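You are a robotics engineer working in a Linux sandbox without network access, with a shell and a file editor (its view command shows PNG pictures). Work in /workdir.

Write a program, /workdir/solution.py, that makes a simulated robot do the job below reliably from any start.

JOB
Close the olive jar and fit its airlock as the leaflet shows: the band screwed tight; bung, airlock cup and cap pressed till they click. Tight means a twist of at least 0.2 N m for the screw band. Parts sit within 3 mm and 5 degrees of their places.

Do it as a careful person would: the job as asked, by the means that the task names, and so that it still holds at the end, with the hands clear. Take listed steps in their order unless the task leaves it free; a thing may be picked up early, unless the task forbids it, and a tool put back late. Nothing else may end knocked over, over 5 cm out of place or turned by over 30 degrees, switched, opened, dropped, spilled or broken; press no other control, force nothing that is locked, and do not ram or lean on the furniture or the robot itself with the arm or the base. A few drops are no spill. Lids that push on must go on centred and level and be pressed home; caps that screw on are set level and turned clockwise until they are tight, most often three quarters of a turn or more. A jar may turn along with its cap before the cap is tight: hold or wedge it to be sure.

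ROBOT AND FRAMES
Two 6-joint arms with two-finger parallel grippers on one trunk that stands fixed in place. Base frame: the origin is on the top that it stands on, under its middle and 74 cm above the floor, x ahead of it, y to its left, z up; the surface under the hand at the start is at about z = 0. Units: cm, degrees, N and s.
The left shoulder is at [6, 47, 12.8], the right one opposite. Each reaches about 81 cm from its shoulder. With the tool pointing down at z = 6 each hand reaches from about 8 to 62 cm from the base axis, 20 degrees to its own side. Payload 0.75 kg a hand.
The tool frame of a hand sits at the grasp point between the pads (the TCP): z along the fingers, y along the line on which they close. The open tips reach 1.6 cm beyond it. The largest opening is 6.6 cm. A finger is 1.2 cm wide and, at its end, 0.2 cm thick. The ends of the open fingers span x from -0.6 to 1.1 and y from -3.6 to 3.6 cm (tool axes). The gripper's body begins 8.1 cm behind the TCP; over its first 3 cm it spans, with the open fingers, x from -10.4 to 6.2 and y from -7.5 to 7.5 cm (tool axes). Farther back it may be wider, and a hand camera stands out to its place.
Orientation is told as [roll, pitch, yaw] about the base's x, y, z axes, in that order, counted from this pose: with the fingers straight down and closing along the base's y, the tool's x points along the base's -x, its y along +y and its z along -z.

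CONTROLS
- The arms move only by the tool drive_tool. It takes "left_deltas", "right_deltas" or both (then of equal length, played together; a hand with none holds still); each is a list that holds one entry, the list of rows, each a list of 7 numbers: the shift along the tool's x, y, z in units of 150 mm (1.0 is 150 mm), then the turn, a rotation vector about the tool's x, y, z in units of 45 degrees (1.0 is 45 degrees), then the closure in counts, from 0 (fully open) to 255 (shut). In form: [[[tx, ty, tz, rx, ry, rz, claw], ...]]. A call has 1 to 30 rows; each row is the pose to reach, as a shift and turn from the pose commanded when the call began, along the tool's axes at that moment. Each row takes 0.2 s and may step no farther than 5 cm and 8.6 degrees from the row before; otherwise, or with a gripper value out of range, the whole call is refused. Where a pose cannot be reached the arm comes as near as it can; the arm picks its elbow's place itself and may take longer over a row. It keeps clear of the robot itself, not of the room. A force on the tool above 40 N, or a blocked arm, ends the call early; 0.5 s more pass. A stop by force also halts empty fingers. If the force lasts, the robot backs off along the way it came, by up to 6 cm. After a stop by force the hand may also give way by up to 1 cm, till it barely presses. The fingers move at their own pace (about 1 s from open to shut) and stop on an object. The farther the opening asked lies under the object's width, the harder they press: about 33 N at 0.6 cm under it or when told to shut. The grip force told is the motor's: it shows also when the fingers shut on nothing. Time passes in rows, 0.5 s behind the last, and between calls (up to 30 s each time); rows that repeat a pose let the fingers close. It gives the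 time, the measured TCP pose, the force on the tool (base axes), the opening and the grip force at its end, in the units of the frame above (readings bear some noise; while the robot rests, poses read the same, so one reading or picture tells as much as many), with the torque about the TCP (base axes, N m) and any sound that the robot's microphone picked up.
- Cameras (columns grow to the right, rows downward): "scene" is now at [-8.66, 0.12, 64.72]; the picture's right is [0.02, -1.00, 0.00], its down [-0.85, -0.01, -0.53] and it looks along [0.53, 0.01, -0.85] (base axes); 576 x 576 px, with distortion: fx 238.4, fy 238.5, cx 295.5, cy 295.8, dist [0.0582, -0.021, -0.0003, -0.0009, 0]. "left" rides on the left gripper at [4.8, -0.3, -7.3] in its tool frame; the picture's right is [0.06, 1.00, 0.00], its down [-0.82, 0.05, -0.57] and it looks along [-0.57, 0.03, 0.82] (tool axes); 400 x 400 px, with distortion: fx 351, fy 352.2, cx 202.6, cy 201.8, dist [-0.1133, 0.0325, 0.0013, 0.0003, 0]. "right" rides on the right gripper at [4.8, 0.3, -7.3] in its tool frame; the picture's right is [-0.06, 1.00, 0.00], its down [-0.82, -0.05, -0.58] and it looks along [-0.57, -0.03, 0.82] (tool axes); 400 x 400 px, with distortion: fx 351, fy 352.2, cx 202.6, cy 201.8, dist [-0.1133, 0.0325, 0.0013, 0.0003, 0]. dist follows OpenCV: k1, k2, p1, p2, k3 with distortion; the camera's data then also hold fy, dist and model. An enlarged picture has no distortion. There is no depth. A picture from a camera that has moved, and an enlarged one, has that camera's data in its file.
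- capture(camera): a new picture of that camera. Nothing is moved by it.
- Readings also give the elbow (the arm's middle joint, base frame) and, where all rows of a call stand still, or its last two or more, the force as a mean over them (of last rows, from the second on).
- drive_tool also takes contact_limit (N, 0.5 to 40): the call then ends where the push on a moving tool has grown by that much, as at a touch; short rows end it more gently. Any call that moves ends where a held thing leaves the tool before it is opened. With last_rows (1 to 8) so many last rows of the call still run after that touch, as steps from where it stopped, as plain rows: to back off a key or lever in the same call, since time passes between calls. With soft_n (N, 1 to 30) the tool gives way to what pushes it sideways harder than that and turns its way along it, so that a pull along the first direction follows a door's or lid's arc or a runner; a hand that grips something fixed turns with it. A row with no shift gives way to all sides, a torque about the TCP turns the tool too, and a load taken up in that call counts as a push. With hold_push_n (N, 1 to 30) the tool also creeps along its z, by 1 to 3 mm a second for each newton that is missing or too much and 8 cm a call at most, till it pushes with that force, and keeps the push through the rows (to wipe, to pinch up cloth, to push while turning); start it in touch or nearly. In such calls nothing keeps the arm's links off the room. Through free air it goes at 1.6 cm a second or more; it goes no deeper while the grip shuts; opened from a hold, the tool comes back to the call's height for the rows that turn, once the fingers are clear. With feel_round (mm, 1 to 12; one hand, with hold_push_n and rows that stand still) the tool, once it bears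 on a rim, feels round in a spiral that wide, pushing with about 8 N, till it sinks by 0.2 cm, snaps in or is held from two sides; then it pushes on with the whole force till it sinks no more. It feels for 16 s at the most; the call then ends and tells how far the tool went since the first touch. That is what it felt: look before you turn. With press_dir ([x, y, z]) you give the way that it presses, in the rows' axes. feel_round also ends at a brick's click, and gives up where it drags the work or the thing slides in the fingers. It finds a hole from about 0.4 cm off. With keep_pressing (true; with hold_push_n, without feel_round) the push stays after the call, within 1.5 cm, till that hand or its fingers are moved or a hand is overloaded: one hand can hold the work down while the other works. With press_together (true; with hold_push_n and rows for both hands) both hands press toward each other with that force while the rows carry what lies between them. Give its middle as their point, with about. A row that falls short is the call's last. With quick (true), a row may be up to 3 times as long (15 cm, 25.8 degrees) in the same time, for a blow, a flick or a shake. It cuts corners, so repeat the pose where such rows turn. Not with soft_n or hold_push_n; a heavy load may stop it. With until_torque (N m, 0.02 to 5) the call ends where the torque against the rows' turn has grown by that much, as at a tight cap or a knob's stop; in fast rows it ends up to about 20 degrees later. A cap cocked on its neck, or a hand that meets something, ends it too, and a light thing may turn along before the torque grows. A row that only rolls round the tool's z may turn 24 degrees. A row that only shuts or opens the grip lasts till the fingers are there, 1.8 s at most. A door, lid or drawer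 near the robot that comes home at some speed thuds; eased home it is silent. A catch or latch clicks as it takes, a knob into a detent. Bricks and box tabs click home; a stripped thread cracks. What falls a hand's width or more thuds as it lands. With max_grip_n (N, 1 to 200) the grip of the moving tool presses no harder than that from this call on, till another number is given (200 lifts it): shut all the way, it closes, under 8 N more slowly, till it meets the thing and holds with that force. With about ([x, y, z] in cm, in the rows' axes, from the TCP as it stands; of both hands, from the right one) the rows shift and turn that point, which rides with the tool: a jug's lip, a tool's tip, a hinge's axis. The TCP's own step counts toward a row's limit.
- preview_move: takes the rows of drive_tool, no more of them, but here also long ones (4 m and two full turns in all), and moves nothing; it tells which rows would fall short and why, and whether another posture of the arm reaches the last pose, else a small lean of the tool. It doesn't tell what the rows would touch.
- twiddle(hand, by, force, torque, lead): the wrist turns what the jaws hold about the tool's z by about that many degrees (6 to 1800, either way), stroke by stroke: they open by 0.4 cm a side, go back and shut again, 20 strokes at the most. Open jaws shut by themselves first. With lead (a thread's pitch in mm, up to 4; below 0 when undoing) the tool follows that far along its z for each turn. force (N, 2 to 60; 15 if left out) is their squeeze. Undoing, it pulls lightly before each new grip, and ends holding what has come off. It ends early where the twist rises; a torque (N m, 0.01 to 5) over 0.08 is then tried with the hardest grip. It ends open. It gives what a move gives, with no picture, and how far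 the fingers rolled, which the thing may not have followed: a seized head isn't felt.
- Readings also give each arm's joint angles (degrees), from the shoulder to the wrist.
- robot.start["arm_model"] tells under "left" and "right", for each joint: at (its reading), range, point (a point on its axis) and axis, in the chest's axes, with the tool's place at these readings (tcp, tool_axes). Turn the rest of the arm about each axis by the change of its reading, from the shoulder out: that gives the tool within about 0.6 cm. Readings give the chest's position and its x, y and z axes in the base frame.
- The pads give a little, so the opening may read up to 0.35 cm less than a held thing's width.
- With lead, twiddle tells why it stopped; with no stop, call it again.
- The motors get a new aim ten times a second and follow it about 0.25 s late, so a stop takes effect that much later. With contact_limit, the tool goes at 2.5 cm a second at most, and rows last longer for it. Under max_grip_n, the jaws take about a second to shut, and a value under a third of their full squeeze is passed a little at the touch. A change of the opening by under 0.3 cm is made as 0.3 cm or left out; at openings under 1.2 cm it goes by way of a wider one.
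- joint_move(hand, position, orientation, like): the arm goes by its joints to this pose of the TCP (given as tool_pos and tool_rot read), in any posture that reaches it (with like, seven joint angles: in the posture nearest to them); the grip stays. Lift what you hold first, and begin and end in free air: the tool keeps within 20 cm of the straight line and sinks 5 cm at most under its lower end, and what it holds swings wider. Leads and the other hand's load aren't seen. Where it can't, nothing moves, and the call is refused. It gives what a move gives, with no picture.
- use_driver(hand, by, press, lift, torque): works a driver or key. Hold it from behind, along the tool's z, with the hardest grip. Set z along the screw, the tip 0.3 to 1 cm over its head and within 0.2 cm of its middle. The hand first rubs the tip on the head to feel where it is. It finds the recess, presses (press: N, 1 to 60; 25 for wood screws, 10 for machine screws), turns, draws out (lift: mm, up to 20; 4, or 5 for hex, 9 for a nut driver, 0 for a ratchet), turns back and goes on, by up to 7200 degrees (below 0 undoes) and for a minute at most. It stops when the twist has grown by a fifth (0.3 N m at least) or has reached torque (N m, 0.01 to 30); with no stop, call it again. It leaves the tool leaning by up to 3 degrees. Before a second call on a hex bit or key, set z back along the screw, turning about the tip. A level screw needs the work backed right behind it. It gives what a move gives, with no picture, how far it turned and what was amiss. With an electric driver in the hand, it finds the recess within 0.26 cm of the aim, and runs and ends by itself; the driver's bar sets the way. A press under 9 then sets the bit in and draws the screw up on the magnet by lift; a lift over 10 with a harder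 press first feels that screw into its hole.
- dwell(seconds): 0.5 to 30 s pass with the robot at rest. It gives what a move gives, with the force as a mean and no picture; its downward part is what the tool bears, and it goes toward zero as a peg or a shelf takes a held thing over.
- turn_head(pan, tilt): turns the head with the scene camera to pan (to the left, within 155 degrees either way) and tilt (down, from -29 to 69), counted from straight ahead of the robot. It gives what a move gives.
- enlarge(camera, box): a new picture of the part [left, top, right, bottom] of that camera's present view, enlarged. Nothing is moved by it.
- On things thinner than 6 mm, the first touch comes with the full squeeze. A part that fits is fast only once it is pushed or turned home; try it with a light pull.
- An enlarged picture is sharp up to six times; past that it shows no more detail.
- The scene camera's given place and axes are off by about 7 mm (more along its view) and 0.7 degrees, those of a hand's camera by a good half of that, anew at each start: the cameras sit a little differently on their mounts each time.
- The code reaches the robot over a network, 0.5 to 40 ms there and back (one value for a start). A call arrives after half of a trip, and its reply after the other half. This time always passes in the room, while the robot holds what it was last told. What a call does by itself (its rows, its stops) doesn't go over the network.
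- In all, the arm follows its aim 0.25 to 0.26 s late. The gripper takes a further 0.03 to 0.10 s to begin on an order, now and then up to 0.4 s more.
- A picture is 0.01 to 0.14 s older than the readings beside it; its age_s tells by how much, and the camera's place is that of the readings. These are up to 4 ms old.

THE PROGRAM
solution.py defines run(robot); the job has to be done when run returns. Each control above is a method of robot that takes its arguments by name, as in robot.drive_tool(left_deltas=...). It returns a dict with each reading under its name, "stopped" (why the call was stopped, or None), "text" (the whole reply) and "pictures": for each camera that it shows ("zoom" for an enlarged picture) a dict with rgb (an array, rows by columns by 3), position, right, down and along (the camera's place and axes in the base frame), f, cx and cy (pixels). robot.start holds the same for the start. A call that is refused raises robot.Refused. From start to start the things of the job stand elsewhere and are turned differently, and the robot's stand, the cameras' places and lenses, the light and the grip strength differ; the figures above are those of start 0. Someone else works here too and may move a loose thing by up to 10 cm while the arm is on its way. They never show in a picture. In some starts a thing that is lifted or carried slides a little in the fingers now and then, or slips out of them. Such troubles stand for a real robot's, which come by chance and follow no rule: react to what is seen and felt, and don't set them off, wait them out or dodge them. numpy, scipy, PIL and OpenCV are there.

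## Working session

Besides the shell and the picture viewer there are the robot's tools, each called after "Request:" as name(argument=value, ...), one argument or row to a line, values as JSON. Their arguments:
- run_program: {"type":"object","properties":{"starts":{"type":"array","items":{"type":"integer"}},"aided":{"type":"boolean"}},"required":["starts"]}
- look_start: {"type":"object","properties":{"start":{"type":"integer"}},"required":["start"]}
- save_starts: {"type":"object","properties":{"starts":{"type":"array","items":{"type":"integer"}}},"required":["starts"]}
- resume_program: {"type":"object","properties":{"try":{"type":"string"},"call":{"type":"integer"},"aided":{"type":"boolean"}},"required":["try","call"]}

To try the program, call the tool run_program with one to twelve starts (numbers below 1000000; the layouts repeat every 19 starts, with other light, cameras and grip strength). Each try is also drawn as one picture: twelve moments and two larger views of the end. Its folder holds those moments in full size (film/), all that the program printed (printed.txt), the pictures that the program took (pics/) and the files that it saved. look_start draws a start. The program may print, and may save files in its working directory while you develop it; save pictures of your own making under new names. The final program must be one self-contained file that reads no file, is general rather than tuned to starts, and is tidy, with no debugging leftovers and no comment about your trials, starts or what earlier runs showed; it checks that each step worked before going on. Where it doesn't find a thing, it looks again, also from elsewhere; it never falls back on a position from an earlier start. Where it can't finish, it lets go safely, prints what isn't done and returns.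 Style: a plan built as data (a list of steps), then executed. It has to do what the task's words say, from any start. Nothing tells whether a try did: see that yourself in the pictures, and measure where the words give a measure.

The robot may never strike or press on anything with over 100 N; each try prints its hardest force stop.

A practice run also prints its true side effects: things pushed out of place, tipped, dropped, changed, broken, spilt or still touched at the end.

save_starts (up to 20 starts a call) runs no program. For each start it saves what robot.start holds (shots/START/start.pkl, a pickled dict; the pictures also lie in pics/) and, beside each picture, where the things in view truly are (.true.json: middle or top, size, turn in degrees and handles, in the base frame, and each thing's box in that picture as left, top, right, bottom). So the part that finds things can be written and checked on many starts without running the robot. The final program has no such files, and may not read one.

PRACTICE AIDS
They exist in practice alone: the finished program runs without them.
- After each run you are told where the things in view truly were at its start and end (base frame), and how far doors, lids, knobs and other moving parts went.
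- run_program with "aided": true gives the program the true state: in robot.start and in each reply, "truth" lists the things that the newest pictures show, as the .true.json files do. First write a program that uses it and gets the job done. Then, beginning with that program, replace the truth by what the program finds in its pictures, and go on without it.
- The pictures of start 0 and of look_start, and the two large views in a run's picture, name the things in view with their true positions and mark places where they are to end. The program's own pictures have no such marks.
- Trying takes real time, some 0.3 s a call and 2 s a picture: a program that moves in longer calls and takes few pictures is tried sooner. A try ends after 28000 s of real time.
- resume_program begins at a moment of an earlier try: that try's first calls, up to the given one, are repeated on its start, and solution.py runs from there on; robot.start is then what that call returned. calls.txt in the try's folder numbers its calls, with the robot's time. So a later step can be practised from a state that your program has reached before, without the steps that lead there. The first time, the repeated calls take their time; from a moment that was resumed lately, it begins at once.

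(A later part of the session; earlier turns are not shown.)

```bash
cd /workdir && cat src/f_room.py src/g_plan.py
```

```text
# ---------------------------------------------------------------- the room

def block(*spans):
    """Points that fill a box."""
    lines = [np.linspace(low, high, int((high - low) / 3.0) + 2) for low, high in spans]
    return np.stack(np.meshgrid(*lines), -1).reshape(-1, 3)


GRIPPER_BODY = np.vstack([block((-3.5, 3.5), (-7.5, 7.5), (-13.5, -8.1)), block((-10.4, -4), (-2.5, 2.5), (-13, -8.1)),
                          block((3, 6.4), (-1.6, 1.6), (-11, -6.5)), block((-3, 3), (-3.5, 3.5), (-23, -15))])
SAFE = 2.2


class Room:
    """What stands on the table; obstacles are upright columns, as rows of x, y, radius and top."""

    def __init__(self, hands):
        self.things, self.fixtures, self.stack_top = {}, np.zeros((0, 4)), 16.5
        self.robot = np.array([(0, 0, 6, 3), (0, 0, 2.8, 70)]
                              + [(*hand.shoulder[:2], *size) for hand in hands for size in ((10, 2), (8, 20))])

    def on_table(self, point, radius):
        """Whether a thing of that radius can stand there."""
        apart = np.linalg.norm(self.robot[:, :2] - point[:2], axis=1) - self.robot[:, 2]
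        return bool(apart.min() > radius and -8.0 < point[0] < 62.0 and abs(point[1]) < 58.0)

    def columns(self, without, caution):
        rows = []
        for name, body in self.things.items():
            if name in without:
                continue
            if name == "jar":
                rows += [(*body.pos[:2], *size) for size in ((5.75, 12.5), (4.6, 14.2), (3.0, self.stack_top))]
            else:
                low, high = body.span
                top = np.ptp(body.hull()[:, 2]) if body.loose else body.hull()[:, 2].max()
                rows += [(*body.at(z)[:2], body.radius, top) for z in (low + 0.5, (low + high) / 2, high - 0.5)]
        return np.vstack([self.robot + (0, 0, caution, 0), self.fixtures, np.reshape(rows, (-1, 4))])

    def gaps(self, points, without=(), caution=0.0):
        """The distance from each point to the nearest obstacle."""
        columns = self.columns(without, caution)
        aside = np.linalg.norm(points[:, None, :2] - columns[:, :2], axis=2) - columns[:, 2]
        above = points[:, 2:] - columns[:, 3]
        return np.where((aside > 0) & (above > 0), np.hypot(aside, above), np.maximum(aside, above)).min(1)

    def clearance(self, hand, pose, opening=FULL_OPENING, touched=(), load=None, sag=0.0, margin=0.0):
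        """How freely the arm stands at a pose, SAFE being just enough; the fingers may touch some things."""
        q = hand.inverse(*pose)
        if q is None:
            return -np.inf
        elbow, wrist = hand.chain(q)[:2]
        pose = (pose[0] - sag * UP, pose[1])
        body = pose[0] + GRIPPER_BODY @ pose[1].T
        fingers = Fingers(*pose, opening)
        ends = [fingers.corner(side, x, 1, back) for side in (1, -1) for x in (1, -1) for back in (0, 1.5, 3, 5, 7)]
        if load is not None:
            ends += list(pose[0] + load.hull() @ pose[1].T)
        things = min(self.gaps(body, (), hand.caution).min(), self.gaps(np.array(ends), touched).min() + 1.5,
                     self.gaps(np.linspace(elbow, wrist, 8)).min() - 3.5)
        return min(things - margin, 2 * body[:, 2].min() - 0.6)

    def route(self, hand, goal):
        """A free way for the hand: up, over by its joints, if need be drawn in to its shoulder, and down."""
        def freedom(poses, sag=0.0):
            return min(self.clearance(hand, pose, hand.opening, load=hand.load, sag=sag) for pose in poses)

        best, most = None, -np.inf
        for drawn, level in product((0.0, 7.0), (10.0, 16.0, 22.0, 27.0, 32.0, 37.0)):
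            ends = [hand.reaching(pos + max(level - pos[2], 0.0) * UP, axes) for pos, axes in (hand.pose, goal)]
            via = [(pos + drawn * unit(flat(hand.shoulder - pos)), axes) for pos, axes in ends]
            stops = [hand.inverse(*pose) for pose in (ends[0], *via, ends[1])]
            if any(q is None for q in stops):
                continue
            joints = [q for a, b in zip(stops, stops[1:]) for q in np.linspace(a, b, int(np.abs(b - a).max() / 1.5) + 2)]
            over = [ends[0], *thinned([hand.forward(q) for q in joints]), ends[1]]
            up, down = line(hand.pose, ends[0], 3.0), line(ends[1], goal, 3.0)
            rising = freedom(up)
            free = min(freedom(over, 3.5), freedom(down), SAFE if rising >= freedom([hand.pose]) - 0.3 else rising)
            if free > most + 0.1 * drawn:
                best, most = up + over + down, free
            if most > SAFE - 0.5:
                break
        if most < 0.0:
            raise Trouble(f"there is no free way for the {hand.side} arm")
        return best


def thinned(poses):
    """As few of the poses as the robot's longest step allows."""
    kept = [poses[0]]
    for pose, following in zip(poses[1:], poses[2:]):
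        if np.linalg.norm(following[0] - kept[-1][0]) > 4.2 or np.linalg.norm(turn_vector(following[1] @ kept[-1][1].T)) > 8:
            kept.append(pose)
    return kept[1:] + poses[-1:]



# ---------------------------------------------------------------- the plan

@dataclass(frozen=True)
class Part:
    """How a part is held and where it belongs."""
    name: str
    seat: float                 # height of its foot above the jar's when it is home
    entry: float                # the same where it first meets what lies below
    sits_on: tuple              # what the camera aims by; it goes into or over the last of them
    pinch: float                # where the pads take it, above its foot
    width: float                # how wide it is there
    upset: tuple                # pinch and width when it has fallen over
    force: float                # the grip
    push: float = 0.0           # the push with which it is set in
    feel: float = 0.0           # how many mm wide the hand feels round if it catches on a rim
    short: float = 0.0          # how far above its seat the hand stops
    proud: float = 0.4          # how high it may still stand when it is let go
    play: float = 0.4           # how far off the axis it may be then
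    astray: float = 0.45        # how far off the axis it may be once it is let go
    askew: float = 8.0          # how far from upright it may be then
    release: float = 1.0        # how far the fingers open to let it go
    tips: float = 0.0           # the opening with which the finger tips press on its top
    aside: float = 0.0          # the pinch's distance from its axis
    bite: float = 0.4           # how far the finger tips pass the pinch
    past: tuple = (0.5, 3.3, 11.0)      # where in the tool's frame the camera sees the jar's top past it
    look: tuple = (1.6, 0.0)            # how far above its entry and how far back it waits for a close look
    pitches: tuple = (15, 20, 25, 30, 10, 5, 0)     # angles between its axis and the tool, the best first

    @property
    def top(self):
        return self.seat + SHAPES[self.name].height

    def suiting(self, body):
        """The hold for the way the body lies."""
        return replace(self, pinch=self.upset[0], width=self.upset[1], force=8.0) if body.upset else self

    def gape(self, body):
        """How far the fingers open to take the body: only a little where it lies down in something."""
        sunk = not body.loose and body.at(self.pinch)[2] < self.entry
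        return min(self.width + (self.release if sunk else 2.2), FULL_OPENING)

    def pose(self, body, axes, clear=0.0):
        """The TCP's pose for holding the body, raised by clear."""
        pinch = body.at(self.pinch) + self.aside * axes[:, 1]
        return pinch - (FINGER_TIP - self.bite) * axes[:, 2] + clear * UP, axes


PARTS = {part.name: part for part in (
    Part("weight", 13.08, 16.5, ("jar",), 1.9, 1.8, (0.45, 4.2), 30.0,
         proud=0.6, play=0.2, astray=0.28, askew=5.0, release=0.6, pitches=(5, 10, 15, 0, 20, 25)),
    Part("seal", 15.9, 16.5, ("jar",), 0.75, 0.7, (0.2, 0.7), 8.0,
         push=6.0, proud=1.0, play=0.45, askew=12.0, release=0.8, tips=4.2, aside=2.24),
    Part("lid", 16.1, 16.7, ("seal",), 1.65, 2.58, (0.69, 5.2), 30.0,
         push=4.0, feel=2.0, proud=0.15, play=0.3, askew=3.5),
    Part("band", 15.27, 16.9, ("seal", "lid"), 0.85, 6.0, (0.45, 6.0), 30.0,
         feel=3.0, short=0.65, proud=0.92, play=0.3, askew=5.0, past=(-3.0, 0.0, 6.5),
         pitches=(5, 0, 10, -10, -15, -20, 15, 20, 25)),
    Part("bung", 17.1, 18.3, ("band", "lid"), 1.9, 2.8, (1.7, 2.8), 30.0,
         feel=4.0, short=0.55, proud=0.85, askew=12.0, tips=1.7),
    Part("cup", 17.9, 19.7, ("bung",), 2.45, 3.6, (2.6, 3.6), 15.0,
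         short=0.1, proud=1.2, play=0.7, release=1.5, tips=3.15, bite=0.8, past=(-1.0, 4.5, 11.0), look=(0.6, 2.0),
         pitches=(55, 60)),
    Part("float", 20.35, 24.9, ("bung", "cup"), 3.1, 2.2, (2.0, 2.2), 8.0,
         short=2.15, proud=2.8, play=0.13, astray=0.8, release=0.4),
    Part("cap", 23.98, 24.9, ("bung", "cup"), 0.8, 4.18, (0.3, 4.18), 8.0,
         push=3.0, proud=0.7, tips=2.5),
)}
ORDER = list(PARTS)

PLAN = [
    ("put", "weight"),
    ("put", "seal"), ("flatten", "seal"),
    ("put", "lid"),
    ("put", "band"), ("screw", "band"),
    ("put", "bung"), ("click", "bung"),
    ("put", "cup"), ("click", "cup"),
    ("put", "float"), ("centre", "float"),
    ("put", "cap"), ("click", "cap"),
]
```

```bash
cd /workdir && sed -n 1,330p src/h_job.py
```

```text
# ---------------------------------------------------------------- the job

IN_VIEW = np.array([-1.0, 0.0, 7.5])    # where in the tool's frame an empty hand has what it looks at
TILTS = range(-40, 51, 5)               # how far the tool can lean just above the table
HOVER = 0.45                            # how far above its entry a part is brought into line
PLACE_LIMIT = 0.27                      # how far from its place a part may end
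STROKE, SCREW_PUSH, SCREW_TORQUE, THREAD = 100.0, 10.0, 0.28, 450.0
TROUBLES = 24


def backed(pose, distance):
    """The pose drawn back along the line of sight of the hand's camera."""
    return pose[0] - distance * pose[1] @ (-0.57, 0.0, 0.82), pose[1]


def stack_height(names):
    """How high the jar stands with those parts on it."""
    return max([SHAPES["jar"].height] + [PARTS[name].top for name in names])


def resting(body, slant):
    """The body set on the table at a slant, under where it is."""
    laid = Body(body.parts, SHAPES[body.name].foot_height(slant) * UP, slanted(slant, bearing(body.axis)))
    return laid.moved(flat(body.middle - laid.middle))


class Job:
    def __init__(self, robot):
        self.link = Link(robot)
        self.hands = self.link.hands
        self.room = Room(self.hands)
        self.hold = None                # how the part in hand is held
        self.clicks = {}                # for each part brought to the jar: the clicks that had been heard till then
        self.descents, self.turned = 0, 0.0
        self.sightings = {}             # where each hand last saw the jar, for their readings differ

    @property
    def jar(self):
        return self.room.things["jar"]

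    def seat(self, part):
        return Body(((part.name, 0.0),), self.jar.at(part.seat))

    def stack(self, *names, proud=0.0):
        """The named things as they stand on the jar, the last of them so much above its seat."""
        feet = [(PARTS[name].seat if name in PARTS else 0.0) + proud * (name == names[-1]) for name in names]
        return Body(tuple(zip(names, feet)), self.jar.pos)

    def nearest(self, point):
        return sorted(self.hands, key=lambda hand: np.linalg.norm(hand.shoulder - point))

    # -- choosing hands and grasps

    def grasp(self, hand, part, body, pitch, rise=5.0, spare=3.0, margin=0.0, suit=lambda axes: True):
        """The best tool axes that suit for holding the part at a pitch where the body is, or None."""
        best, most = None, -np.inf
        first = bearing(body.axis if sideways(body.axis) > 0.02 else body.pos - hand.shoulder)
        for azimuth in first + np.arange(0, 360, 180 if sideways(body.axis) > 0.4 else 15):
            axes = body.frame() @ tool_axes(azimuth, pitch)
            poses = [part.pose(body, axes, clear) for clear in (0.0, rise / 2, rise)]
            if any(hand.inverse(*pose, spare + hand.caution) is None for pose in poses[::-2]):
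                continue
            joints = hand.inverse(*poses[0])
            touched = (part.name, None if body.loose else "jar")
            free = min(self.room.clearance(hand, pose, part.gape(body), touched, margin=margin) for pose in poses)
            merit = min(free, 4.0) - 0.005 * abs(joints[5]) - 0.02 * abs(joints[3])
            if free > SAFE and merit > most and suit(axes):
                best, most = axes, merit
        return best

    def lookouts(self, hand, part, axes, margin=0.0):
        """Free poses near the jar from which the camera sees the jar's top past the held part."""
        x, y, z = part.past
        for at in ((x, y, z), (x, -y, z + 1.0), (x + 1.0, y / 2 + 2.0, z - 2.0), (x + 1.0, -y / 2 - 2.0, z - 2.0)):
            pose = hand.reaching(self.jar.at(self.room.stack_top), axes, at)
            if self.room.clearance(hand, pose, part.width, load=hand.load, margin=margin) > SAFE:
                yield pose

    def ways_to_seat(self, part):
        """Hands, pitches and tool axes with which the part can be set in its place, the best first.

        Ways that stretch an arm count only where there are no others."""
        def way(hand, pitch, spare):
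            return hand, pitch, self.grasp(hand, part, self.seat(part), pitch, part.entry - part.seat + 2.0, spare,
                                           suit=lambda axes: any(self.lookouts(hand, part, axes, 0.5)))

        for spare in (4.0, 3.0, 2.0, 1.0, 0.0):
            ways = [way(hand, pitch, spare) for pitch in part.pitches for hand in self.nearest(self.jar.pos)]
            if ways := [found for found in ways if found[2] is not None]:
                return ways
        raise Trouble(f"no hand can reach the place of the {part.name}")

    def free_spots(self, body, slant):
        """Ways to set the body on the table at a slant, clear of everything, the roomiest first."""
        grid = np.array([(x, y, 0.0) for x in range(10, 47, 5) for y in range(-35, 36, 5)])
        gaps = self.room.gaps(grid, [body.name])
        merit = np.minimum(gaps, 13.0) - 0.04 * np.linalg.norm(grid - body.middle, axis=1)
        for spot in grid[[i for i in np.argsort(-merit) if gaps[i] > 7.0]]:
            for azimuth in range(0, 360, 30 if slant else 360):
                yield resting(replace(body, axis=slanted(90.0, azimuth)), slant).moved_to(spot)

    def way_down(self, part, body, holders, takers=()):
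        """How one of the holders, as (hand, pitch), can set the body down: as nearly as usual as may be, and where
        one of the takers can grasp it."""
        usual = SHAPES[part.name].rests[0]
        for slant in range(usual, 181, 5):
            able = [(hand, pitch) for hand, pitch in holders
                    if any(TILTS[0] <= (pitch + side * slant + 180) % 360 - 180 <= TILTS[-1] for side in (1, -1))]
            for spot in self.free_spots(body, slant) if able else ():
                grasps = (self.grasp(hand, part, spot, pitch, spare=4.5, margin=1.0) for hand, pitch in takers)
                if not takers or any(axes is not None for axes in grasps):
                    for hand, pitch in able[:8]:
                        axes = self.grasp(hand, part, spot, pitch)
                        if axes is not None:
                            return hand, pitch, spot, axes
            if able and takers:
                break
        raise Trouble(f"no hand can bring the {part.name} to a better place")

    def way_to_relay(self, part, body):
        """How to bring a part nearer to being seated: right way up, or within reach of a hand that can."""
        pitches = dict.fromkeys((tilt + side * round(body.slant) + 180) % 360 - 180
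                                for tilt in sorted(TILTS, key=abs) for side in (1, -1))
        grasps = {(hand, pitch): self.grasp(hand, part, body, pitch) for pitch in pitches for hand in self.hands}
        holders = [holder for holder, axes in grasps.items() if axes is not None]
        takers = [] if body.upset else [way[:2] for way in self.ways_to_seat(part)[:6]]
        hand, pitch, spot, axes = self.way_down(part, body, holders, takers)
        return hand, grasps[hand, pitch], spot, axes

    def way_to_screw(self, part):
        """The hand and the tool axes at the start of a stroke, tilted as little as may be."""
        seat = self.seat(part).moved(part.short * UP)
        for tilt in range(0, 45, 2):
            for hand in self.nearest(seat.pos):
                ends = [tool_axes(bearing(seat.pos - hand.shoulder) + side * STROKE / 2, tilt) for side in (1, -1)]
                poses = [part.pose(seat, axes, clear) for axes in ends for clear in (0.0, 3.0)]
                if all(hand.inverse(*pose, 1.3 + hand.caution / 2) is not None
                       and self.room.clearance(hand, pose, touched=["jar"]) > SAFE for pose in poses):
                    return hand, ends[0]
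        raise Trouble(f"no hand can turn the {part.name}")

    # -- getting about

    def travel(self, hand, goal):
        for other in self.hands:
            if other is not hand:
                self.park(other)
        high = hand.reaching(goal[0] + 2.0 * UP, goal[1])
        hand.play(self.room.route(hand, high) + line(high, (goal[0], high[1]), 0.8))

    def park(self, hand):
        if not hand.parked:
            hand.play(self.room.route(hand, hand.home))

    # -- looking

    def head_charts(self, places):
        """Charts of the whole table and of the parts of it round the places."""
        whole = View(self.link.picture("scene"))
        whole.white = table_white(whole)
        boxes = [frame_round(whole.project([(x, y, 0.0)]), whole.size, 200) for x, y in places]
        return [Chart(whole)] + [Chart(View(self.link.picture("scene", box), whole.white)) for box in boxes]

    def hand_charts(self, places):
        """Charts of the table round the places, one after the other, as a hand sees it from high above."""
        for place in (np.array([x, y, 0.0]) for x, y in places):
            hand = self.nearest(place)[0]
            way = flat(place - hand.shoulder)
            out = np.clip(sideways(way) - 2.0, 22.0, 42.0)
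            tilt = np.degrees(np.arctan2(sideways(way) - out + 5.0, 35.0)) - 23.0
            self.travel(hand, (flat(hand.shoulder) + out * unit(way) + 30.0 * UP, tool_axes(bearing(way), tilt)))
            yield Chart(hand.view())

    def survey(self):
        """Chart the table from the head: the jar, the things in the way and the parts that lie loose."""
        for hand in self.hands:
            self.park(hand)
        whole, *near = self.head_charts([(24.0, y) for y in (0.0, 28.0, -28.0)])
        known = [flat(self.jar.pos)] if self.room.things else []
        nearby = [place + far * heading(a) for place in known for far in (4.5, 9.0) for a in range(0, 360, 40)]
        from_above = (([chart], known) for chart in self.hand_charts([(25, 0), (40, 10), (40, -10)]))
        for charts, places in chain([([whole, *near], known), ([whole], nearby)], from_above):
            jars = [jar for chart in charts for jar in chart.jars(places) if self.room.on_table(jar.pos, 6.0)]
            if jars:
                break
        else:
            raise Trouble("the jar is not to be seen")
        jar = max(jars, key=lambda body: body.support)
        self.sightings = {hand: pos for hand, pos in self.sightings.items() if sideways(pos - jar.pos) < 2.5}
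        holders = [column for chart in near for column in chart.holder() if self.room.on_table(column, 2.0)]
        self.room.fixtures = np.reshape(whole.leaflet() + holders, (-1, 4))
        loose = [body for chart in near for body in chart.parts(PARTS, jar, self.room.stack_top)]
        self.room.things = {"jar": jar, **sorted_out(loose)}

    def find(self, name):
        """Where the part lies; if that is not known, the head looks to the table's ends and the hands all over it."""
        def charts():
            yield from self.head_charts([(x, y) for x in (6.0, 48.0) for y in (30.0, -30.0)])[1:]
            yield from self.hand_charts([1.4 * self.jar.pos[:2], *product((12, 42), (12, -12, 40, -40))])

        for chart in charts() if name not in self.room.things else ():
            seen = chart.parts(ORDER[ORDER.index(name):], self.jar, self.room.stack_top)
            self.room.things = {**sorted_out(seen), **self.room.things}
            if name in self.room.things:
                break
        if name not in self.room.things:
            raise Trouble(f"the {name} is nowhere to be seen")
        return self.room.things[name]

    @staticmethod
    def sight(hand, body, reach, lean):
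        """Measure a body near where it is expected, and what the hand holds, in one picture; gives body and view."""
        points = [spread(body.hull(), 0.8 * reach + 0.2)] + ([spread(hand.held.hull(), 0.5)] if hand.load else [])
        view = hand.view(np.vstack(points))
        held = [hand.refit_load(view)] if hand.load else []
        seen = fit(view, body, reach, min(0.6 * reach, 1.0), lean, held)
        return off_thread(view, seen, lean, held) if body.name == "jar" and reach >= 1.0 else seen, view

    def note_jar(self, hand, stack):
        """Take the jar's place from a sighting of what is stacked on it, and the tool's lean from its axis."""
        self.jar.pos = self.sightings[hand] = hand.level(stack).pos
        return replace(stack, pos=self.jar.pos, axis=UP)

    def recognise(self, hand, body):
        """A part as a first close look shows it, which may be elsewhere or the other way round than was thought."""
        seen, view = self.sight(hand, body, 3.0, 4.0 if body.loose and not body.upset else 5.0)
        if sideways(seen.axis) > 0.5:
            hinge = unit(np.cross(UP, seen.axis))
            guesses = [seen.moved(0.0, turn(about * UP) @ turn(dip * hinge)) for about in (0, 180) for dip in (0, 7, -7)]
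            seen = max((fit(view, guess, 2.5, 0.7, 4.0) for guess in guesses),
                       key=lambda found: found.support + 3.0 * fill(view, found))
        if seen.support < 0.75 and body.loose:
            charted = Chart(hand.view()).parts([body.name], self.jar, self.room.stack_top)
            seen = max([seen] + [self.sight(hand, other, 1.5, 4.0)[0] for other in charted],
                       key=lambda found: found.support)
        return confirmed(seen, 0.55)

    def hover(self, hand, body, pose_over, within):
        """Look and move until the hand waits at its pose over the body; gives the body as last seen."""
        for reach in (1.2, 0.6, 0.6, 0.6):
            hand.settle(*pose_over(body), within / 2)
            body = confirmed(self.sight(hand, body, reach, 1.0)[0])
            if sideways(pose_over(body)[0] - hand.pos) < within:
                break
        return body

    def gauge(self, hand, part):
        """The part as it is on the jar, how far that is from its seat and how far from upright.

        What it sits on is measured in the same picture, if that shows well; a part that then seems to be
        under its seat is nearer to the camera than it seems."""
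        body, stack = hand.held or self.seat(part), self.stack(*part.sits_on)
        view = hand.view(np.vstack([spread(body.hull(), 0.8 if hand.load else 1.5), spread(stack.hull(), 0.5)]))
        if hand.load:
            body = hand.refit_load(view, [stack])
        else:
            raised = body.moved((part.entry - part.seat) * UP)
            guesses = [body, raised] + [raised.moved(0.0, turn(20.0 * heading(a))) for a in range(0, 360, 90)]
            body = best_fit(view, guesses, 0.8, 12.0, [stack])
            body.support *= fill(view, body, [stack]) > 0.4
        seen = fit(view, stack, 0.5, 0.3, 0.5, [body])
        if seen.support > 0.7 and fill(view, seen, [body]) > 0.7:
            stack, ray = seen, body.middle - view.eye
            body = body.moved(ray * max(stack.at(part.seat)[2] - body.pos[2], 0.0) / min(ray[2], -1.0))
        return body, body.pos - stack.at(part.seat), angle(body.axis, stack.axis)

    def come_over(self, part):
        """Have an empty hand look down on a part's place on the jar from close by."""
        hand = min(self.hands, key=lambda near: np.linalg.norm(near.pos - self.jar.at(part.top)))
        if hand.axes[2, 2] < -0.8 and np.linalg.norm(hand.pos - self.jar.at(part.top)) < 10.0:
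            hand.stroke(*hand.pose)
            return hand
        hand = self.nearest(self.jar.pos)[0]
        self.jar.pos, height = self.sightings.get(hand, self.jar.pos), max(part.top, self.room.stack_top)
        axes = hand.reaching(self.jar.at(height + 8.0), tool_axes(bearing(self.jar.pos - hand.shoulder), 15.0))[1]
        self.travel(hand, hand.reaching(self.jar.at(height), axes, IN_VIEW))
        for reach in (2.5, 0.8):
            seen, view = self.sight(hand, self.stack(*part.sits_on, part.name), reach, 0.05)
            if seen.support < 0.6:
                stacks = (self.stack(*part.sits_on, part.name, proud=0.9), self.stack(*part.sits_on))
                raised, bare = (fit(view, stack, reach, 1.0, 0.05) for stack in stacks)
                seen = max(seen, raised, bare, key=lambda stack: stack.support - 0.15 * (stack is bare))
            self.note_jar(hand, confirmed(seen, 0.25))
            if reach > 1.0:
                hand.settle(self.jar.at(height + 4.0), axes, 0.3)
        return hand

    def in_place(self, part):
        """Whether the part is where it belongs; if it lies askew on the jar, the room is told so."""
        body, miss, slant = self.gauge(self.come_over(part), part)
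        if body.support > 0.5:
            if miss[2] < part.proud and sideways(miss) < part.astray and slant < part.askew:
                return True
            self.room.things.setdefault(part.name, body)
        return False

    # -- handling a part

    def take(self, hand, part, axes):
        """Pick the part up and give it as it lay; gives None if it lies otherwise than was thought."""
        body = self.room.things[part.name]
        rise = body.hull()[:, 2].max() - body.at(part.pinch)[2] + part.bite + 0.7
        hand.claw = 255.0 * (1 - part.gape(body) / FULL_OPENING)
        looks = [hand.reaching(body.at(part.pinch), axes, share * IN_VIEW + (rise - 1.5) * UP) for share in (1, 0.7, 0.4)]
        self.travel(hand, max(looks, key=lambda pose: min(self.room.clearance(hand, pose), SAFE)))
        usual = body.loose and not body.upset
        for reach in (None, 1.0, 0.6, 0.6, 0.6):
            before = body
            body = self.sight(hand, body, reach, reach if usual else 5.0)[0] if reach else self.recognise(hand, body)
            if angle(body.axis, before.axis) > 25.0 or sideways(body.middle - before.middle) > 3.0:
                rest = min(SHAPES[part.name].rests, key=lambda slant: abs(slant - body.slant))
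                self.room.things[part.name] = resting(body, rest) if body.loose else body
                return None
            self.room.things[part.name] = body = hand.level(confirmed(body)) if usual else confirmed(body)
            if sideways(body.axis) > 0.5:
                axes = turn((bearing(body.axis) - bearing(before.axis)) * UP) @ axes
            goal = part.pose(body, axes)[0]
            if reach and sideways(goal - hand.pos) < 0.13 and np.linalg.norm(turn_vector(axes @ hand.axes.T)) < 2.0:
                break
            hand.stroke(*part.pose(body, axes, rise))
        hand.shift(goal + 0.15 * UP - hand.pos, 0.6)
        hand.grip(0.0, part.force)
        if hand.opening < 0.5 * part.width:
            raise Trouble(f"the fingers have missed the {part.name}")
        hand.held, self.hold = body, part
        del self.room.things[part.name]
        hand.shift(5.0 * UP)
        hand.refit_load(hand.view(spread(hand.held.hull(), 0.9)))
```

```bash
cd /workdir && sed -n 331,600p src/h_job.py
```

```text
        return body

    @staticmethod
    def carrying(hand, body, axes, clear=0.0):
        """The pose near the given axes that brings the held part to where the body is, raised by clear."""
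        axes = turn(swing(axes @ hand.load.axis, body.axis)) @ axes
        return body.pos - axes @ hand.load.pos + clear * UP, axes

    def set_down(self, hand, part, spot, axes):
        """Put the held part on the table; a flat one that comes down on its edge is drawn along until it lies."""
        pos, axes = self.carrying(hand, spot, axes)
        self.travel(hand, (pos + 4.0 * UP, axes))
        hand.settle(pos + 1.5 * UP, axes, 0.5)
        shape, way = SHAPES[part.name], [(pos - 0.8 * UP, axes)]
        if shape.radius > 0.75 * shape.height and 20.0 < spot.slant < 115.0:
            back = -heading(bearing(spot.axis))
            sink = shape.foot_height(spot.slant) + part.pinch * (spot.axis[2] - 1.0) - 0.3
            way = [(pos + 0.7 * UP, axes), (pos + 2.5 * back - 0.7 * UP, axes),
                   (pos + 4.0 * back - sink * UP, turn(swing(axes[:, 2], -UP) / 2) @ axes)]
        for pose in way:
            for _ in range(2):
                if not hand.play(line(hand.pose, pose, 0.3), contact_limit=8.0)["stopped"] or hand.pos[2] < pos[2] + 0.7:
                    break
        self.room.things[part.name] = resting(hand.held, spot.slant)
        hand.let_go(2.2)
        hand.shift(6.0 * UP)

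    def fetch(self, part):
        """Take the part with a grasp that can seat it, by way of other places if need be; gives hand and axes."""
        for _ in range(7):
            body = self.find(part.name)
            ways = [] if body.upset else self.ways_to_seat(part)
            ways = ((hand, self.grasp(hand, part, body, pitch), axes) for hand, pitch, axes in ways)
            hand, axes, seat_axes = next((way for way in ways if way[1] is not None), (None, None, None))
            if hand:
                if self.take(hand, part, axes):
                    return hand, seat_axes
                continue
            hold = part.suiting(body)
            hand, axes, spot, spot_axes = self.way_to_relay(hold, body)
            if lay := self.take(hand, hold, axes):
                table = lay.loose * (lay.pos[2] - resting(lay, lay.slant).pos[2])
                self.set_down(hand, hold, spot.moved(table * UP), spot_axes)
                if body.upset:
                    self.survey()
        raise Trouble(f"no grasp can seat the {part.name}")

    def approach(self, hand, part, axes):
        """Bring the held part near the jar and find the jar's top; a doubtful sighting calls for another."""
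        self.jar.pos = self.sightings.get(hand, self.jar.pos)
        for pose in self.lookouts(hand, part, axes):
            self.travel(hand, pose)
            seen = self.sight(hand, self.stack(*part.sits_on), 3.0, 1.5)[0]
            if seen.support > 0.55:
                expected, self.jar.pos = self.jar.pos, hand.level(seen).pos
                if seen.support > 0.75 or np.linalg.norm(self.jar.pos - expected) < 2.0:
                    return
        raise Trouble(f"the place of the {part.name} is not to be seen")

    def align(self, hand, part, axes, bias):
        """Bring the held part into line just above its entry, less a bias; gives how far it is above its seat."""
        stack = self.stack(*part.sits_on)
        hand.settle(*backed(self.carrying(hand, stack, axes, part.entry + part.look[0]), part.look[1]), 0.2)
        stack, view = self.sight(hand, stack, 1.0, 1.5)
        mate = refine(view, replace(confirmed(stack), parts=stack.parts[-1:]), 0.05,
                      [hand.held, replace(stack, parts=stack.parts[:-1])][:len(stack.parts)], (0.3, 0.3, 0.01))
        offset = np.clip(flat(mate.pos - stack.pos), -0.15, 0.15) - bias
        stack = hand.level(stack)
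        for within in np.linspace(0.07, 0.16, 7):
            hand.settle(*self.carrying(hand, stack.moved(offset), axes, part.entry + HOVER), 0.05)
            stack = self.note_jar(hand, confirmed(self.sight(hand, stack, 0.4, 0.1)[0], 0.4))
            miss = hand.held.pos - stack.at(part.seat) - offset
            if sideways(miss) < within:
                break
        if sideways(miss) > 0.5:
            raise Trouble(f"the {part.name} does not come into line with its place")
        return miss[2]

    def insert(self, part):
        """Fetch a part, lower it into its place and let go of it; where it catches on a rim it is lifted again."""
        hand, axes = self.fetch(part)
        self.clicks[part.name] = self.link.clicks
        self.room.stack_top = stack_height(ORDER[:ORDER.index(part.name)])
        self.approach(hand, part, axes)
        grasp, bias, dither = hand.load, np.zeros(3), np.zeros(3)
        for _ in range(6):
            self.descents += 1
            hand.bear_down(self.align(hand, part, axes, bias + dither) - part.short, part.push)
            _, miss, slant = self.gauge(hand, part)
            hand.ease()
            if miss[2] > part.proud and part.feel:
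                hand.feel(part.feel)
                _, miss, slant = self.gauge(hand, part)
            if miss[2] < part.proud and sideways(miss) < part.play and slant < part.askew + 5.0:
                hand.let_go(part.release)
                self.room.stack_top = max(self.room.stack_top, part.top)
                hand.shift((self.jar.at(self.room.stack_top)[2] + 1.5 - hand.fingers().middle[2]) * UP, 0.8)
                return
            if miss[2] < part.proud:
                bias += 0.7 * flat(miss)
            else:
                dither = 0.09 * heading(137.5 * self.descents)
            hand.shift((part.entry + 1.5 - part.seat - miss[2]) * UP, 0.8)
            if angle(grasp.axis, hand.load.axis) > 20.0 or (hand.load.pos - grasp.pos) @ grasp.axis > 0.7:
                break
        raise Trouble(f"the {part.name} does not go into its place")

    def press(self, hand, body, spot, opening, force, drag=None):
        """Press with the finger tips on a spot, told in the body's frame, and drag it if told how.

        Gives whether the tips stayed on the spot."""
        axes = hand.axes

        def pose_over(target, clear=1.5):
            return target.pos + target.frame() @ spot + clear * UP - FINGER_TIP * axes[:, 2], axes

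        hand.grip(opening)
        body = self.hover(hand, body, pose_over, 0.12)
        hand.bear_down(hand.pos[2] - pose_over(body, -0.2)[0][2], force)
        stayed = hand.pos[2] > pose_over(body, -0.6)[0][2]
        if drag:
            drag()
        hand.ease()
        hand.shift(2.0 * UP, 0.8)
        hand.stroke(*pose_over(body, 2.5))
        return stayed

    # -- the steps of the plan

    def put(self, part):
        """Set a part in its place, unless it is there."""
        if part.name not in self.clicks or part.name in self.room.things or not self.in_place(part):
            self.turned = 0.0
            self.insert(part)
            if not self.in_place(part):
                raise Trouble(f"the {part.name} does not lie in its place")

    def flatten(self, part):
        """Press a part down, then again where it stands high; where it rides on the rim it is dragged off it."""
        hand, top = self.come_over(part), SHAPES[part.name].height * UP
        self.press(hand, self.seat(part), top, part.tips, 12.0)
        for force in (8.0, 10.0, 12.0, 14.0, None):
            body, _, slant = self.gauge(hand, part)
            if confirmed(body) and slant < (1.5 if force else 3.0):
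                return
            if force:
                low = unit(flat(body.axis))
                drag = partial(hand.shift, 0.05 * force * low, 0.1) if slant > 4.5 else None
                self.press(hand, body, top - part.aside * low, 0.0, force, drag)
                hand.grip(part.tips)
        self.room.things[part.name] = body
        self.insert(part)
        raise Trouble(f"the {part.name} had to be set in anew")

    def centre(self, part):
        """Drag a part that hangs off the axis towards it; little of it shows, so the hand aims by what it hangs in."""
        hand, stack = self.come_over(part), self.stack(*part.sits_on)
        for limit in np.linspace(0.7 * PLACE_LIMIT, PLACE_LIMIT, 8):
            stack, view = self.sight(hand, stack, 0.6, 1.5)
            seat = Body(((part.name, 0.0),), confirmed(stack).at(part.seat), stack.axis)
            miss = flat(confirmed(fit(view, seat, 0.6, 0.05, 0.05, [stack])).pos - seat.pos)
            if sideways(miss) < limit:
                return
            stack = self.note_jar(hand, stack)
            low_corner = 0.5 * np.tanh(-20.0 * hand.axes[2, 0]) * hand.axes[:, 0]
            self.press(hand, stack, part.top * UP + miss / 2 - low_corner, 0.0, 1.0, partial(hand.nudge, -miss))
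        raise Trouble(f"the {part.name} hangs off the axis")

    def click(self, part):
        """Press a part until its click is heard, harder after each press that did not slide off."""
        force, top = 8.0, SHAPES[part.name].height * UP
        while self.link.clicks == self.clicks[part.name]:
            if force > 26.0:
                raise Trouble(f"the {part.name} does not click")
            force += 3.5 if self.press(self.come_over(part), self.seat(part), top, part.tips, force) else 1.0

    def screw(self, part):
        """Turn the band clockwise, stroke by stroke, pressing the jar on the table so that it stays put.

        It is tight when it has gone down its thread and a fresh stroke meets the torque at once."""
        hand, axes = self.way_to_screw(part)
        self.jar.pos = self.sightings.get(hand, self.jar.pos)
        body = self.seat(part).moved(part.short * UP)
        hand.claw = 0.0
        self.travel(hand, hand.reaching(body.middle, axes, IN_VIEW))
        body = hand.level(confirmed(self.sight(hand, body, 2.5, 3.0)[0]))
        for _ in range(10):
            hand.play(line(hand.pose, part.pose(body, axes, 3.0), 3.0))
            body = self.hover(hand, body, lambda band: part.pose(band, axes, 2.2), 0.15)
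            hand.bear_down(hand.pos[2] - part.pose(body, axes)[0][2])
            hand.grip(0.0)
            hand.bear_down(0.0, SCREW_PUSH)
            went, stopped = hand.twist(body.at(part.pinch), STROKE, SCREW_TORQUE)
            self.turned += went
            hand.ease()
            hand.grip(FULL_OPENING)
            hand.shift(3.0 * UP, 0.8)
            if stopped and went < 20.0 and self.turned > THREAD:
                return
        raise Trouble(f"the {part.name} does not get tight")

    # -- running the plan

    def withdraw(self):
        """Get the hands clear and empty."""
        for hand in self.hands:
            if not hand.parked and self.room.things:
                hand.retreat()
            if hand.load:
                pitch = round(np.degrees(np.arctan2(-hand.load.axis[0], -hand.load.axis[2])))
                self.set_down(hand, self.hold, *self.way_down(self.hold, hand.held, [(hand, pitch)])[2:])

    def start_afresh(self, plan, step):
        """Chart the table anew; gives the step that puts the part now due, or an earlier one that has come off."""
        self.withdraw()
        self.survey()
        for hand in self.hands:
            if not hand.calibrated:
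                hand.calibrate()
        due = ORDER.index(plan[step][1])
        while due and ORDER[due - 1] in self.room.things and not self.in_place(PARTS[ORDER[due - 1]]):
            due -= 1
        return plan.index(("put", ORDER[due]))

    def execute(self, plan):
        """Work through the steps, starting afresh after each trouble; gives those that are not done."""
        step = 0
        for _ in range(TROUBLES):
            try:
                step = self.start_afresh(plan, step)
                for action, name in plan[step:]:
                    getattr(self, action)(PARTS[name])
                    step += 1
                break
            except Trouble as trouble:
                print(f"{' '.join(plan[step])}: {trouble}")
        for _ in range(4):
            try:
                self.withdraw()
                for hand in self.hands:
                    self.park(hand)
                break
            except Trouble as trouble:
                print(f"withdrawing: {trouble}")
        return plan[step:]


def run(robot):
    left = Job(robot).execute(PLAN)
    print("not done: " + ", ".join(" ".join(step) for step in left) if left else "done")
```

```bash
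cd /workdir/dev && cat dbg.py mk.sh fin.sh full.py env.py t32.py t33.py x_tumble.py x_looks.py
```

```text
import pickle, sys, time, traceback
np.set_printoptions(precision=2, suppress=True, linewidth=160)
LOG=open('log.txt','w'); SAVED=[]; CTX={'tag':'','link':None,'n':0}
def pr(*a): print(f"[{CTX['n']} {CTX['link'].state['t'] if CTX['link'] else 0:.0f}]",*a,file=LOG,flush=True)
KEY={'olive jar':'jar','stoneware weight':'weight','rubber seal':'seal','lid with a hole':'lid','airlock float':'float','screw band':'band','rubber bung':'bung','airlock cup':'cup','airlock cap':'cap','airlock holder':'holder','leaflet':'leaflet'}
def plain(v): return dict(vars(v)) if hasattr(v,'pos') else [plain(x) for x in v] if isinstance(v,(list,tuple)) and v and hasattr(v[0],'pos') else v
def keep(tag,view,**kw): SAVED.append(dict(tag=tag,n=CTX['n'],view=dict(vars(view)),**{k:plain(v) for k,v in kw.items()}))
def dump(): pickle.dump(SAVED,open('saved.pkl','wb'))
def show(h,tag=''):
    s=h.link.state
    pr(tag,'p',h.pos,'F',h.reading('contact_force'),s.get(h.side+'_mean force'),'M',h.reading('moment'),'w',h.opening,h.reading('grasp_force'))
_fit=fit
def fit(view,model,reach,depth,lean,others=()):
    out=_fit(view,model,reach,depth,lean,others); name='+'.join(n for n,_ in model.parts) if hasattr(model,'parts') else 'fingers'
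    keep(name,view,guess=model,body=out,others=list(others),args=(reach,depth,lean))
    pr(f'  fit#{len(SAVED)-1}',name,'moved',out.middle-model.middle,'turn',swing(model.axis,out.axis) if hasattr(model,'parts') else '','at',out.pos,f'sup {out.support:.2f}', f'fill {fill(view,out,others):.2f}' if hasattr(model,'parts') else '', f'rel {others[0].pos-out.at(others[0].pos[2]-out.pos[2])}' if others else '')
    return out
_call=Link.call
def call(self,name,**a):
    CTX['link']=self; CTX['n']+=1
    r=_call(self,name,**a)
    if r.get('stopped'): pr('STOP',r['stopped'])
    if name not in('capture','enlarge'):
        lines=[l for l in r['text'].split('\n') if not l.startswith(('left_','right_','t:','chest','head','stopped in')) and l.strip() and 'joints allow' not in l]
        if lines: pr('TEXT',' | '.join(lines)[:400])
    if 'truth' in r and name in('capture','enlarge'):
        T={KEY[t['name']]:t for t in r['truth']}; CTX.setdefault('T',{}).update(T); J=CTX['T'].get('jar')
        if J:
            near=[f"{k} {np.array(t['centre'])-flat(J['centre'])} tilt {t['tilt']}"+(f" yaw {t['yaw']}" if k=='band' else '') for k,t in T.items() if t['centre'][2]>10 and k!='leaflet']
            if 'jar' in T and T['jar']['centre']+[T['jar']['yaw'],T['jar']['tilt']]!=CTX.get('J'): CTX['J']=T['jar']['centre']+[T['jar']['yaw'],T['jar']['tilt']]; near.append(f"JAR {CTX['J']}")
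            near=[x for x in near if x not in CTX.get('near',[])]; CTX['near']=CTX.get('near',[])[-12:]+near
            if near: pr('   TRUE','; '.join(near))
    return r
Link.call=call
def traced(cls,*names):
    for n in names:
        def wrap_(f,n=n):
            def g(self,*a,**k):
                pr(n,*[x.side if isinstance(x,Hand) else x.name if isinstance(x,Part) else x for x in a if isinstance(x,(str,int,float,Hand,Part))])
                return f(self,*a,**k)
            return g
        if hasattr(cls,n): setattr(cls,n,wrap_(getattr(cls,n)))
traced(Job,'take','align','way_to_relay','put','screw','press','in_place','start_afresh','centre','flatten','click','set_down','approach','come_over')
_gauge=Job.gauge
def gauge(self,h,n):
    x,m,b=_gauge(self,h,n); pr('GAUGE',n.name,'held' if h.load else 'free',m,f'slant {b:.1f} sup {x.support:.2f} w {h.opening}'); return x,m,b
Job.gauge=gauge
_bear=Hand.bear_down
def bear(self,depth,force=0.0):
    p=self.pos; r=_bear(self,depth,force); pr(f'bear {depth:.2f} {force} went',self.pos-p,'F',self.reading('contact_force')); return r
Hand.bear_down=bear
_feel=Hand.feel
def feel(self,w):
    p=self.pos; _feel(self,w); pr(f'FEEL {w} went',self.pos-p)
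Hand.feel=feel
_play=Hand.play
def play(self,poses,**o):
    r=_play(self,poses,**o)
    if 'until_torque' in o: show(self,f'STROKE q6 {self.joints[5]}')
    return r
Hand.play=play
_survey=Job.survey
def survey(self):
    _survey(self); pr('SURVEY',' '.join(f"{n}{b.middle[:2]}s{b.slant:.0f}:{b.support:.2f}" for n,b in self.room.things.items()),'fix',len(self.room.fixtures))
Job.survey=survey
_init=Trouble.__init__
def tinit(self,*a): Exception.__init__(self,*a); pr('TROUBLE',*a)
Trouble.__init__=tinit
_parts=Chart.parts; _jars=Chart.jars
def quiet(f):
    def g(self,*a):
        global fit
        loud=fit; fit=_fit
        if f is _parts: keep('chart',self.view)
        try: return f(self,*a)
        finally: fit=loud
    return g
Chart.parts=quiet(_parts); Chart.jars=quiet(_jars)

def from_truth(job,things):
    T={KEY[t['name']]:t for t in things}; cols=[]
    for n,t in T.items():
        c=np.array(t['centre'],float)
        if n=='leaflet':
            for a in np.arange(-21,21.1,3):
                for b in np.arange(-9,9.1,3): cols.append((*(c+a*heading(t['yaw'])+b*heading(t['yaw']+90))[:2],2,26.5*(1-abs(b)/9.65)))
        elif n=='holder': cols+=[(c[0],c[1]+d,3.4,2.2) for d in(-1.5,1.5)]
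        elif n=='cup' and t['tilt']>45: ax=heading(t['yaw']+CUPSIGN); job.room.things[n]=Body(((n,0.),),c-3.5*ax,ax)
        else: job.room.things[n]=Body(((n,0.),),flat(c))
    job.room.fixtures=np.array(cols)
CUPSIGN=-90
def resumed(robot):
    if 'arm_model' not in robot.start:
        robot.start['arm_model']={'left':{'point':[0,[6,47,0]]},'right':{'point':[0,[6,-47,0]]}}
    if len(robot.start.get('pictures',()))<3:
        robot.start['pictures']={s:robot.capture(camera=s)['pictures'][s] for s in('left','right','scene')}
    return robot
def midjob(robot,upto):
    job=Job(robot); names=list(PARTS); job.placed=names[:names.index(upto)]; job.clicks={n:-1 for n in job.placed}
    job.room.stack_top=max([16.5]+[PARTS[n].seat+SHAPES[n].height for n in job.placed])
    T={KEY[t['name']]:t for t in robot.capture(camera='scene')['truth']}
    for h in job.hands:
        if not h.parked: h.grip(6.6); h.shift(4*UP)
    job.room.things={'jar':Body((('jar',0.),),flat(T['jar']['centre']))}
    job.survey()
    for h in job.hands: h.grip(6.6); h.calibrate()
    return job
def experiment(f):
    def run(robot):
        try: f(resumed(robot))
        except Exception: pr(traceback.format_exc()); print(traceback.format_exc()[-400:])
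        finally: dump()
    return run
_nudge=Hand.nudge
def nudge(self,s):
    p=self.pos; n=CTX['n']; _nudge(self,s); pr('NUDGE',s,'went',self.pos-p,'calls',CTX['n']-n)
Hand.nudge=nudge
#!/bin/bash
cd /workdir; cat src/[a-y]_*.py dev/dbg.py "${@/#/dev/}" > solution.py; python3 -m py_compile solution.py
#!/bin/bash
# last true state of each part, clicks and screw strokes
for d in /workdir/runs/$1_*; do echo "== $(basename $d) snaps $(grep -c 'snap' $d/log.txt) strokes $(grep -c STROKE $d/log.txt) thuds $(grep -c thud $d/log.txt) crack $(grep -c crack $d/log.txt)"
grep TRUE $d/log.txt | sed 's/.*TRUE //' | tr ';' '\n' | sed 's/^ *//' | awk '{l[$1]=$0} END{for(k in l) if(k!="JAR") printf "%s | ", l[k]; print ""}' | tr -s ' '; done
_run=run
def run(robot):
    try: _run(robot)
    except Exception: pr(traceback.format_exc()); print(traceback.format_exc()[-300:])
    finally: dump()
import glob,pickle,json,sys,time
for f in sorted(glob.glob('/workdir/src/[a-y]_*.py')): exec(compile(open(f).read(),f,'exec'),globals())
from mont import mont
np.set_printoptions(precision=2, suppress=True, linewidth=160)
def rpy2R(r): return Rotation.from_euler('xyz',r,degrees=True).as_matrix()@np.diag([-1.,1,-1])
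def draw(view,models,im=None,k=1,others=()):
    im=view.rgb.copy() if im is None else im
    if k!=1: im=cv2.resize(im,None,fx=k,fy=k,interpolation=cv2.INTER_CUBIC)
    for m in models:
        e=m.edges(view,[o for o in others if o is not m])
        for p,s in zip(view.project(e.points),np.abs(e.side).max(0) if len(e.points) else []):
            cv2.circle(im,tuple(np.int32(((p+.5)*k-.5)*16)),12,(0,255,255) if s else (255,0,255),-1,cv2.LINE_AA,4)
    return im
def crop(view,body,im,k=1,m=1.25):
    px=view.project(body.hull()); c=((px.min(0)+px.max(0))/2+.5)*k; s=int((px.max(0)-px.min(0)).max()*m*k)
    return cv2.getRectSubPix(im,(s,s),tuple(float(x) for x in c))
KEY={'olive jar':'jar','stoneware weight':'weight','rubber seal':'seal','lid with a hole':'lid','airlock float':'float','screw band':'band','rubber bung':'bung','airlock cup':'cup','airlock cap':'cap','airlock holder':'holder','leaflet':'leaflet'}
def truth(s): return {KEY[t['name']]:t for t in json.load(open(f'/workdir/shots/{s%19}/pics/000_scene.true.json'))['things']}
def last(n=-1): return sorted(glob.glob('/workdir/runs/*'))[n]
def load(d=None):
    out=pickle.load(open((d or last())+'/saved.pkl','rb'))
    for s in out:
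        v=View.__new__(View); v.__dict__.update(s['view']); s['view']=v
        for k,b in s.items():
            if isinstance(b,dict) and 'parts' in b: s[k]=Body(**b)
            elif k=='others': s[k]=[Body(**o) for o in b]
            elif isinstance(b,dict) and 'opening' in b: s[k]=Fingers(**b)
    return out
def wrap(d): return (np.asarray(d)+180.)%360.-180.
from env import *
import pickle
D=[]
for d in sorted(glob.glob('/workdir/runs/038_*')):
    for i,s in enumerate(load(d)):
        if s['tag']=='look': D.append((f"{d.split('/')[-1]}:{i}",s['name'],s['truth']['tilt'],np.array(s['truth']['centre'],float),s['view']))
for d in sorted(glob.glob('/workdir/runs/039_*'))+sorted(glob.glob('/workdir/runs/035_*'))[:4]:
    for i,s in enumerate(load(d)):
        if 'args' in s and s['tag'] in PARTS and s['args'][0]==3.0 and s['body'].loose and not s['others'] and s['body'].support>.5 and s['body'].middle[2]<5:
            b=s['body']; D.append((f"{d.split('/')[-1]}:{i}",s['tag'],min(SHAPES[b.name].rests,key=lambda r:abs(r-b.slant)),b.middle,s['view']))
S=load('/workdir/runs/037_start9')
for i in (54,57,177): D.append((f'037_start9:{i}','bung',180,S[i]['body'].middle,S[i]['view']))
pickle.dump([(*x[:4],dict(vars(x[4]))) for x in D],open('/tmp/looks.pkl','wb'))
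import collections; print(collections.Counter((x[1],x[2]) for x in D))
from env import *
import pickle, multiprocessing as mp
D=pickle.load(open('/tmp/looks.pkl','rb'))
def cands(k):
    tag,name,tilt,c,vv=D[k]; v=View.__new__(View); v.__dict__.update(vv)
    ch=Chart(v); like=(v.likeness(ch.logs,SHAPES[name].tint)>.5)&ch.seen
    P=patches(reshaped(like,cv2.MORPH_CLOSE,.5),3.,200.)
    if not P: return k,[]
    patch=min(P,key=lambda p:np.linalg.norm(TABLE[p].mean(0)-ch.lifted(c,0)))
    point,near=TABLE[patch].mean(0),reshaped(patch,cv2.MORPH_DILATE,3.)&ch.seen
    def overlap(body):
        covered=body.cast(v.eye,unit(TABLE[near]-v.eye))[1]>=0
        return (covered&patch[near]).sum()/(covered|patch[near]).sum()
    out=[]
    for slant in SHAPES[name].rests:
        lying=bool(slant%180)
        G=[ch.resting(name,slant,a,point) for a in range(0,360,30 if lying else 360)]
        for g in sorted(G,key=overlap)[-4:]:
            if overlap(g)>.3:
                b=fit(v,g,1.2,1.,10. if lying else 3.); out.append((slant,dict(vars(b)),overlap(b)))
    return k,out
if __name__=='__main__':
    import os; os.environ['OMP_NUM_THREADS']='1'
    ks=[k for k,x in enumerate(D) if x[2] not in(0,) and x[1]!='cup' or k%2==0 and x[1]!='cup' or k%4==0]
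    t=time.time()
    with mp.Pool(2) as p: R=dict(p.map(cands,ks))
    pickle.dump(R,open('/tmp/cands.pkl','wb')); print(len(R),time.time()-t)
def tell(job,name,tag):
    T={KEY[t['name']]:t for t in job.link.robot.capture(camera='scene').get('truth',[])}; CTX['n']+=1
    t=T.get(name); pr('STATE',tag,name,t and (t['centre'],t['tilt'])); return t
def tumble(job,part,tilt=72):
    body=job.find(part.name)
    ways=((h,p,job.grasp(h,part,body,p)) for p in (50,45,40,35,30,20) for h in job.nearest(body.pos))
    hand,pitch,axes=next(w for w in ways if w[2] is not None)
    if not job.take(hand,part,axes): return tumble(job,part,tilt)
    def ways():
        for t in (tilt,tilt-8,tilt-16):
            for spot in job.free_spots(body,0):
                for roll in (160,-160):
                    for z in (10,12.5):
                        yield spot.pos+z*UP,tool_axes(bearing(spot.pos-hand.shoulder),t)@turn((0,0,roll))
    for pose in ways():
        if hand.inverse(*pose,3.) is not None and job.room.clearance(hand,pose,load=hand.load)>SAFE:
            try: job.room.route(hand,pose)
            except Trouble: continue
            job.travel(hand,pose); break
    pr('TUMBLE',part.name,hand.held.slant,hand.held.middle)
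    hand.let_go(6.); hand.retreat()
def three(robot):
    T={KEY[t['name']]:t for t in robot.start['truth']}
    k=int(round(abs(T['jar']['centre'][0]*10)+abs(T['jar']['centre'][1]*10)))
    names=[n for n in ORDER if n!='cup']
    return [PARTS[names[(k+2*j)%7]] for j in range(3)]
@experiment
def run(robot):
    job=Job(robot); job.survey()
    for h in job.hands: h.calibrate()
    for part in three(robot):
        try: tumble(job,part)
        except (Trouble,StopIteration): pass
        job.withdraw()
    job.survey()
    for part in three(robot):
        t=tell(job,part.name,'lies'); b=job.room.things.get(part.name); pr('THOUGHT',b and (b.middle,b.slant))
        if not t: continue
        c=np.array(t['centre'],float); hand=job.nearest(c)[0]
        for tilt in (-30,0,20,45):
            pose=hand.reaching(c,tool_axes(bearing(c-hand.shoulder),tilt),IN_VIEW+UP*.5)
            try:
                if job.room.clearance(hand,pose)<SAFE: continue
                job.travel(hand,pose); v=hand.view(spread(spread(c[None],2.5),2.)); keep('look',v,name=part.name,truth=CTX['T'][part.name],tilt=tilt)
            except Trouble: job.withdraw()
    job.withdraw(); job.survey()
```

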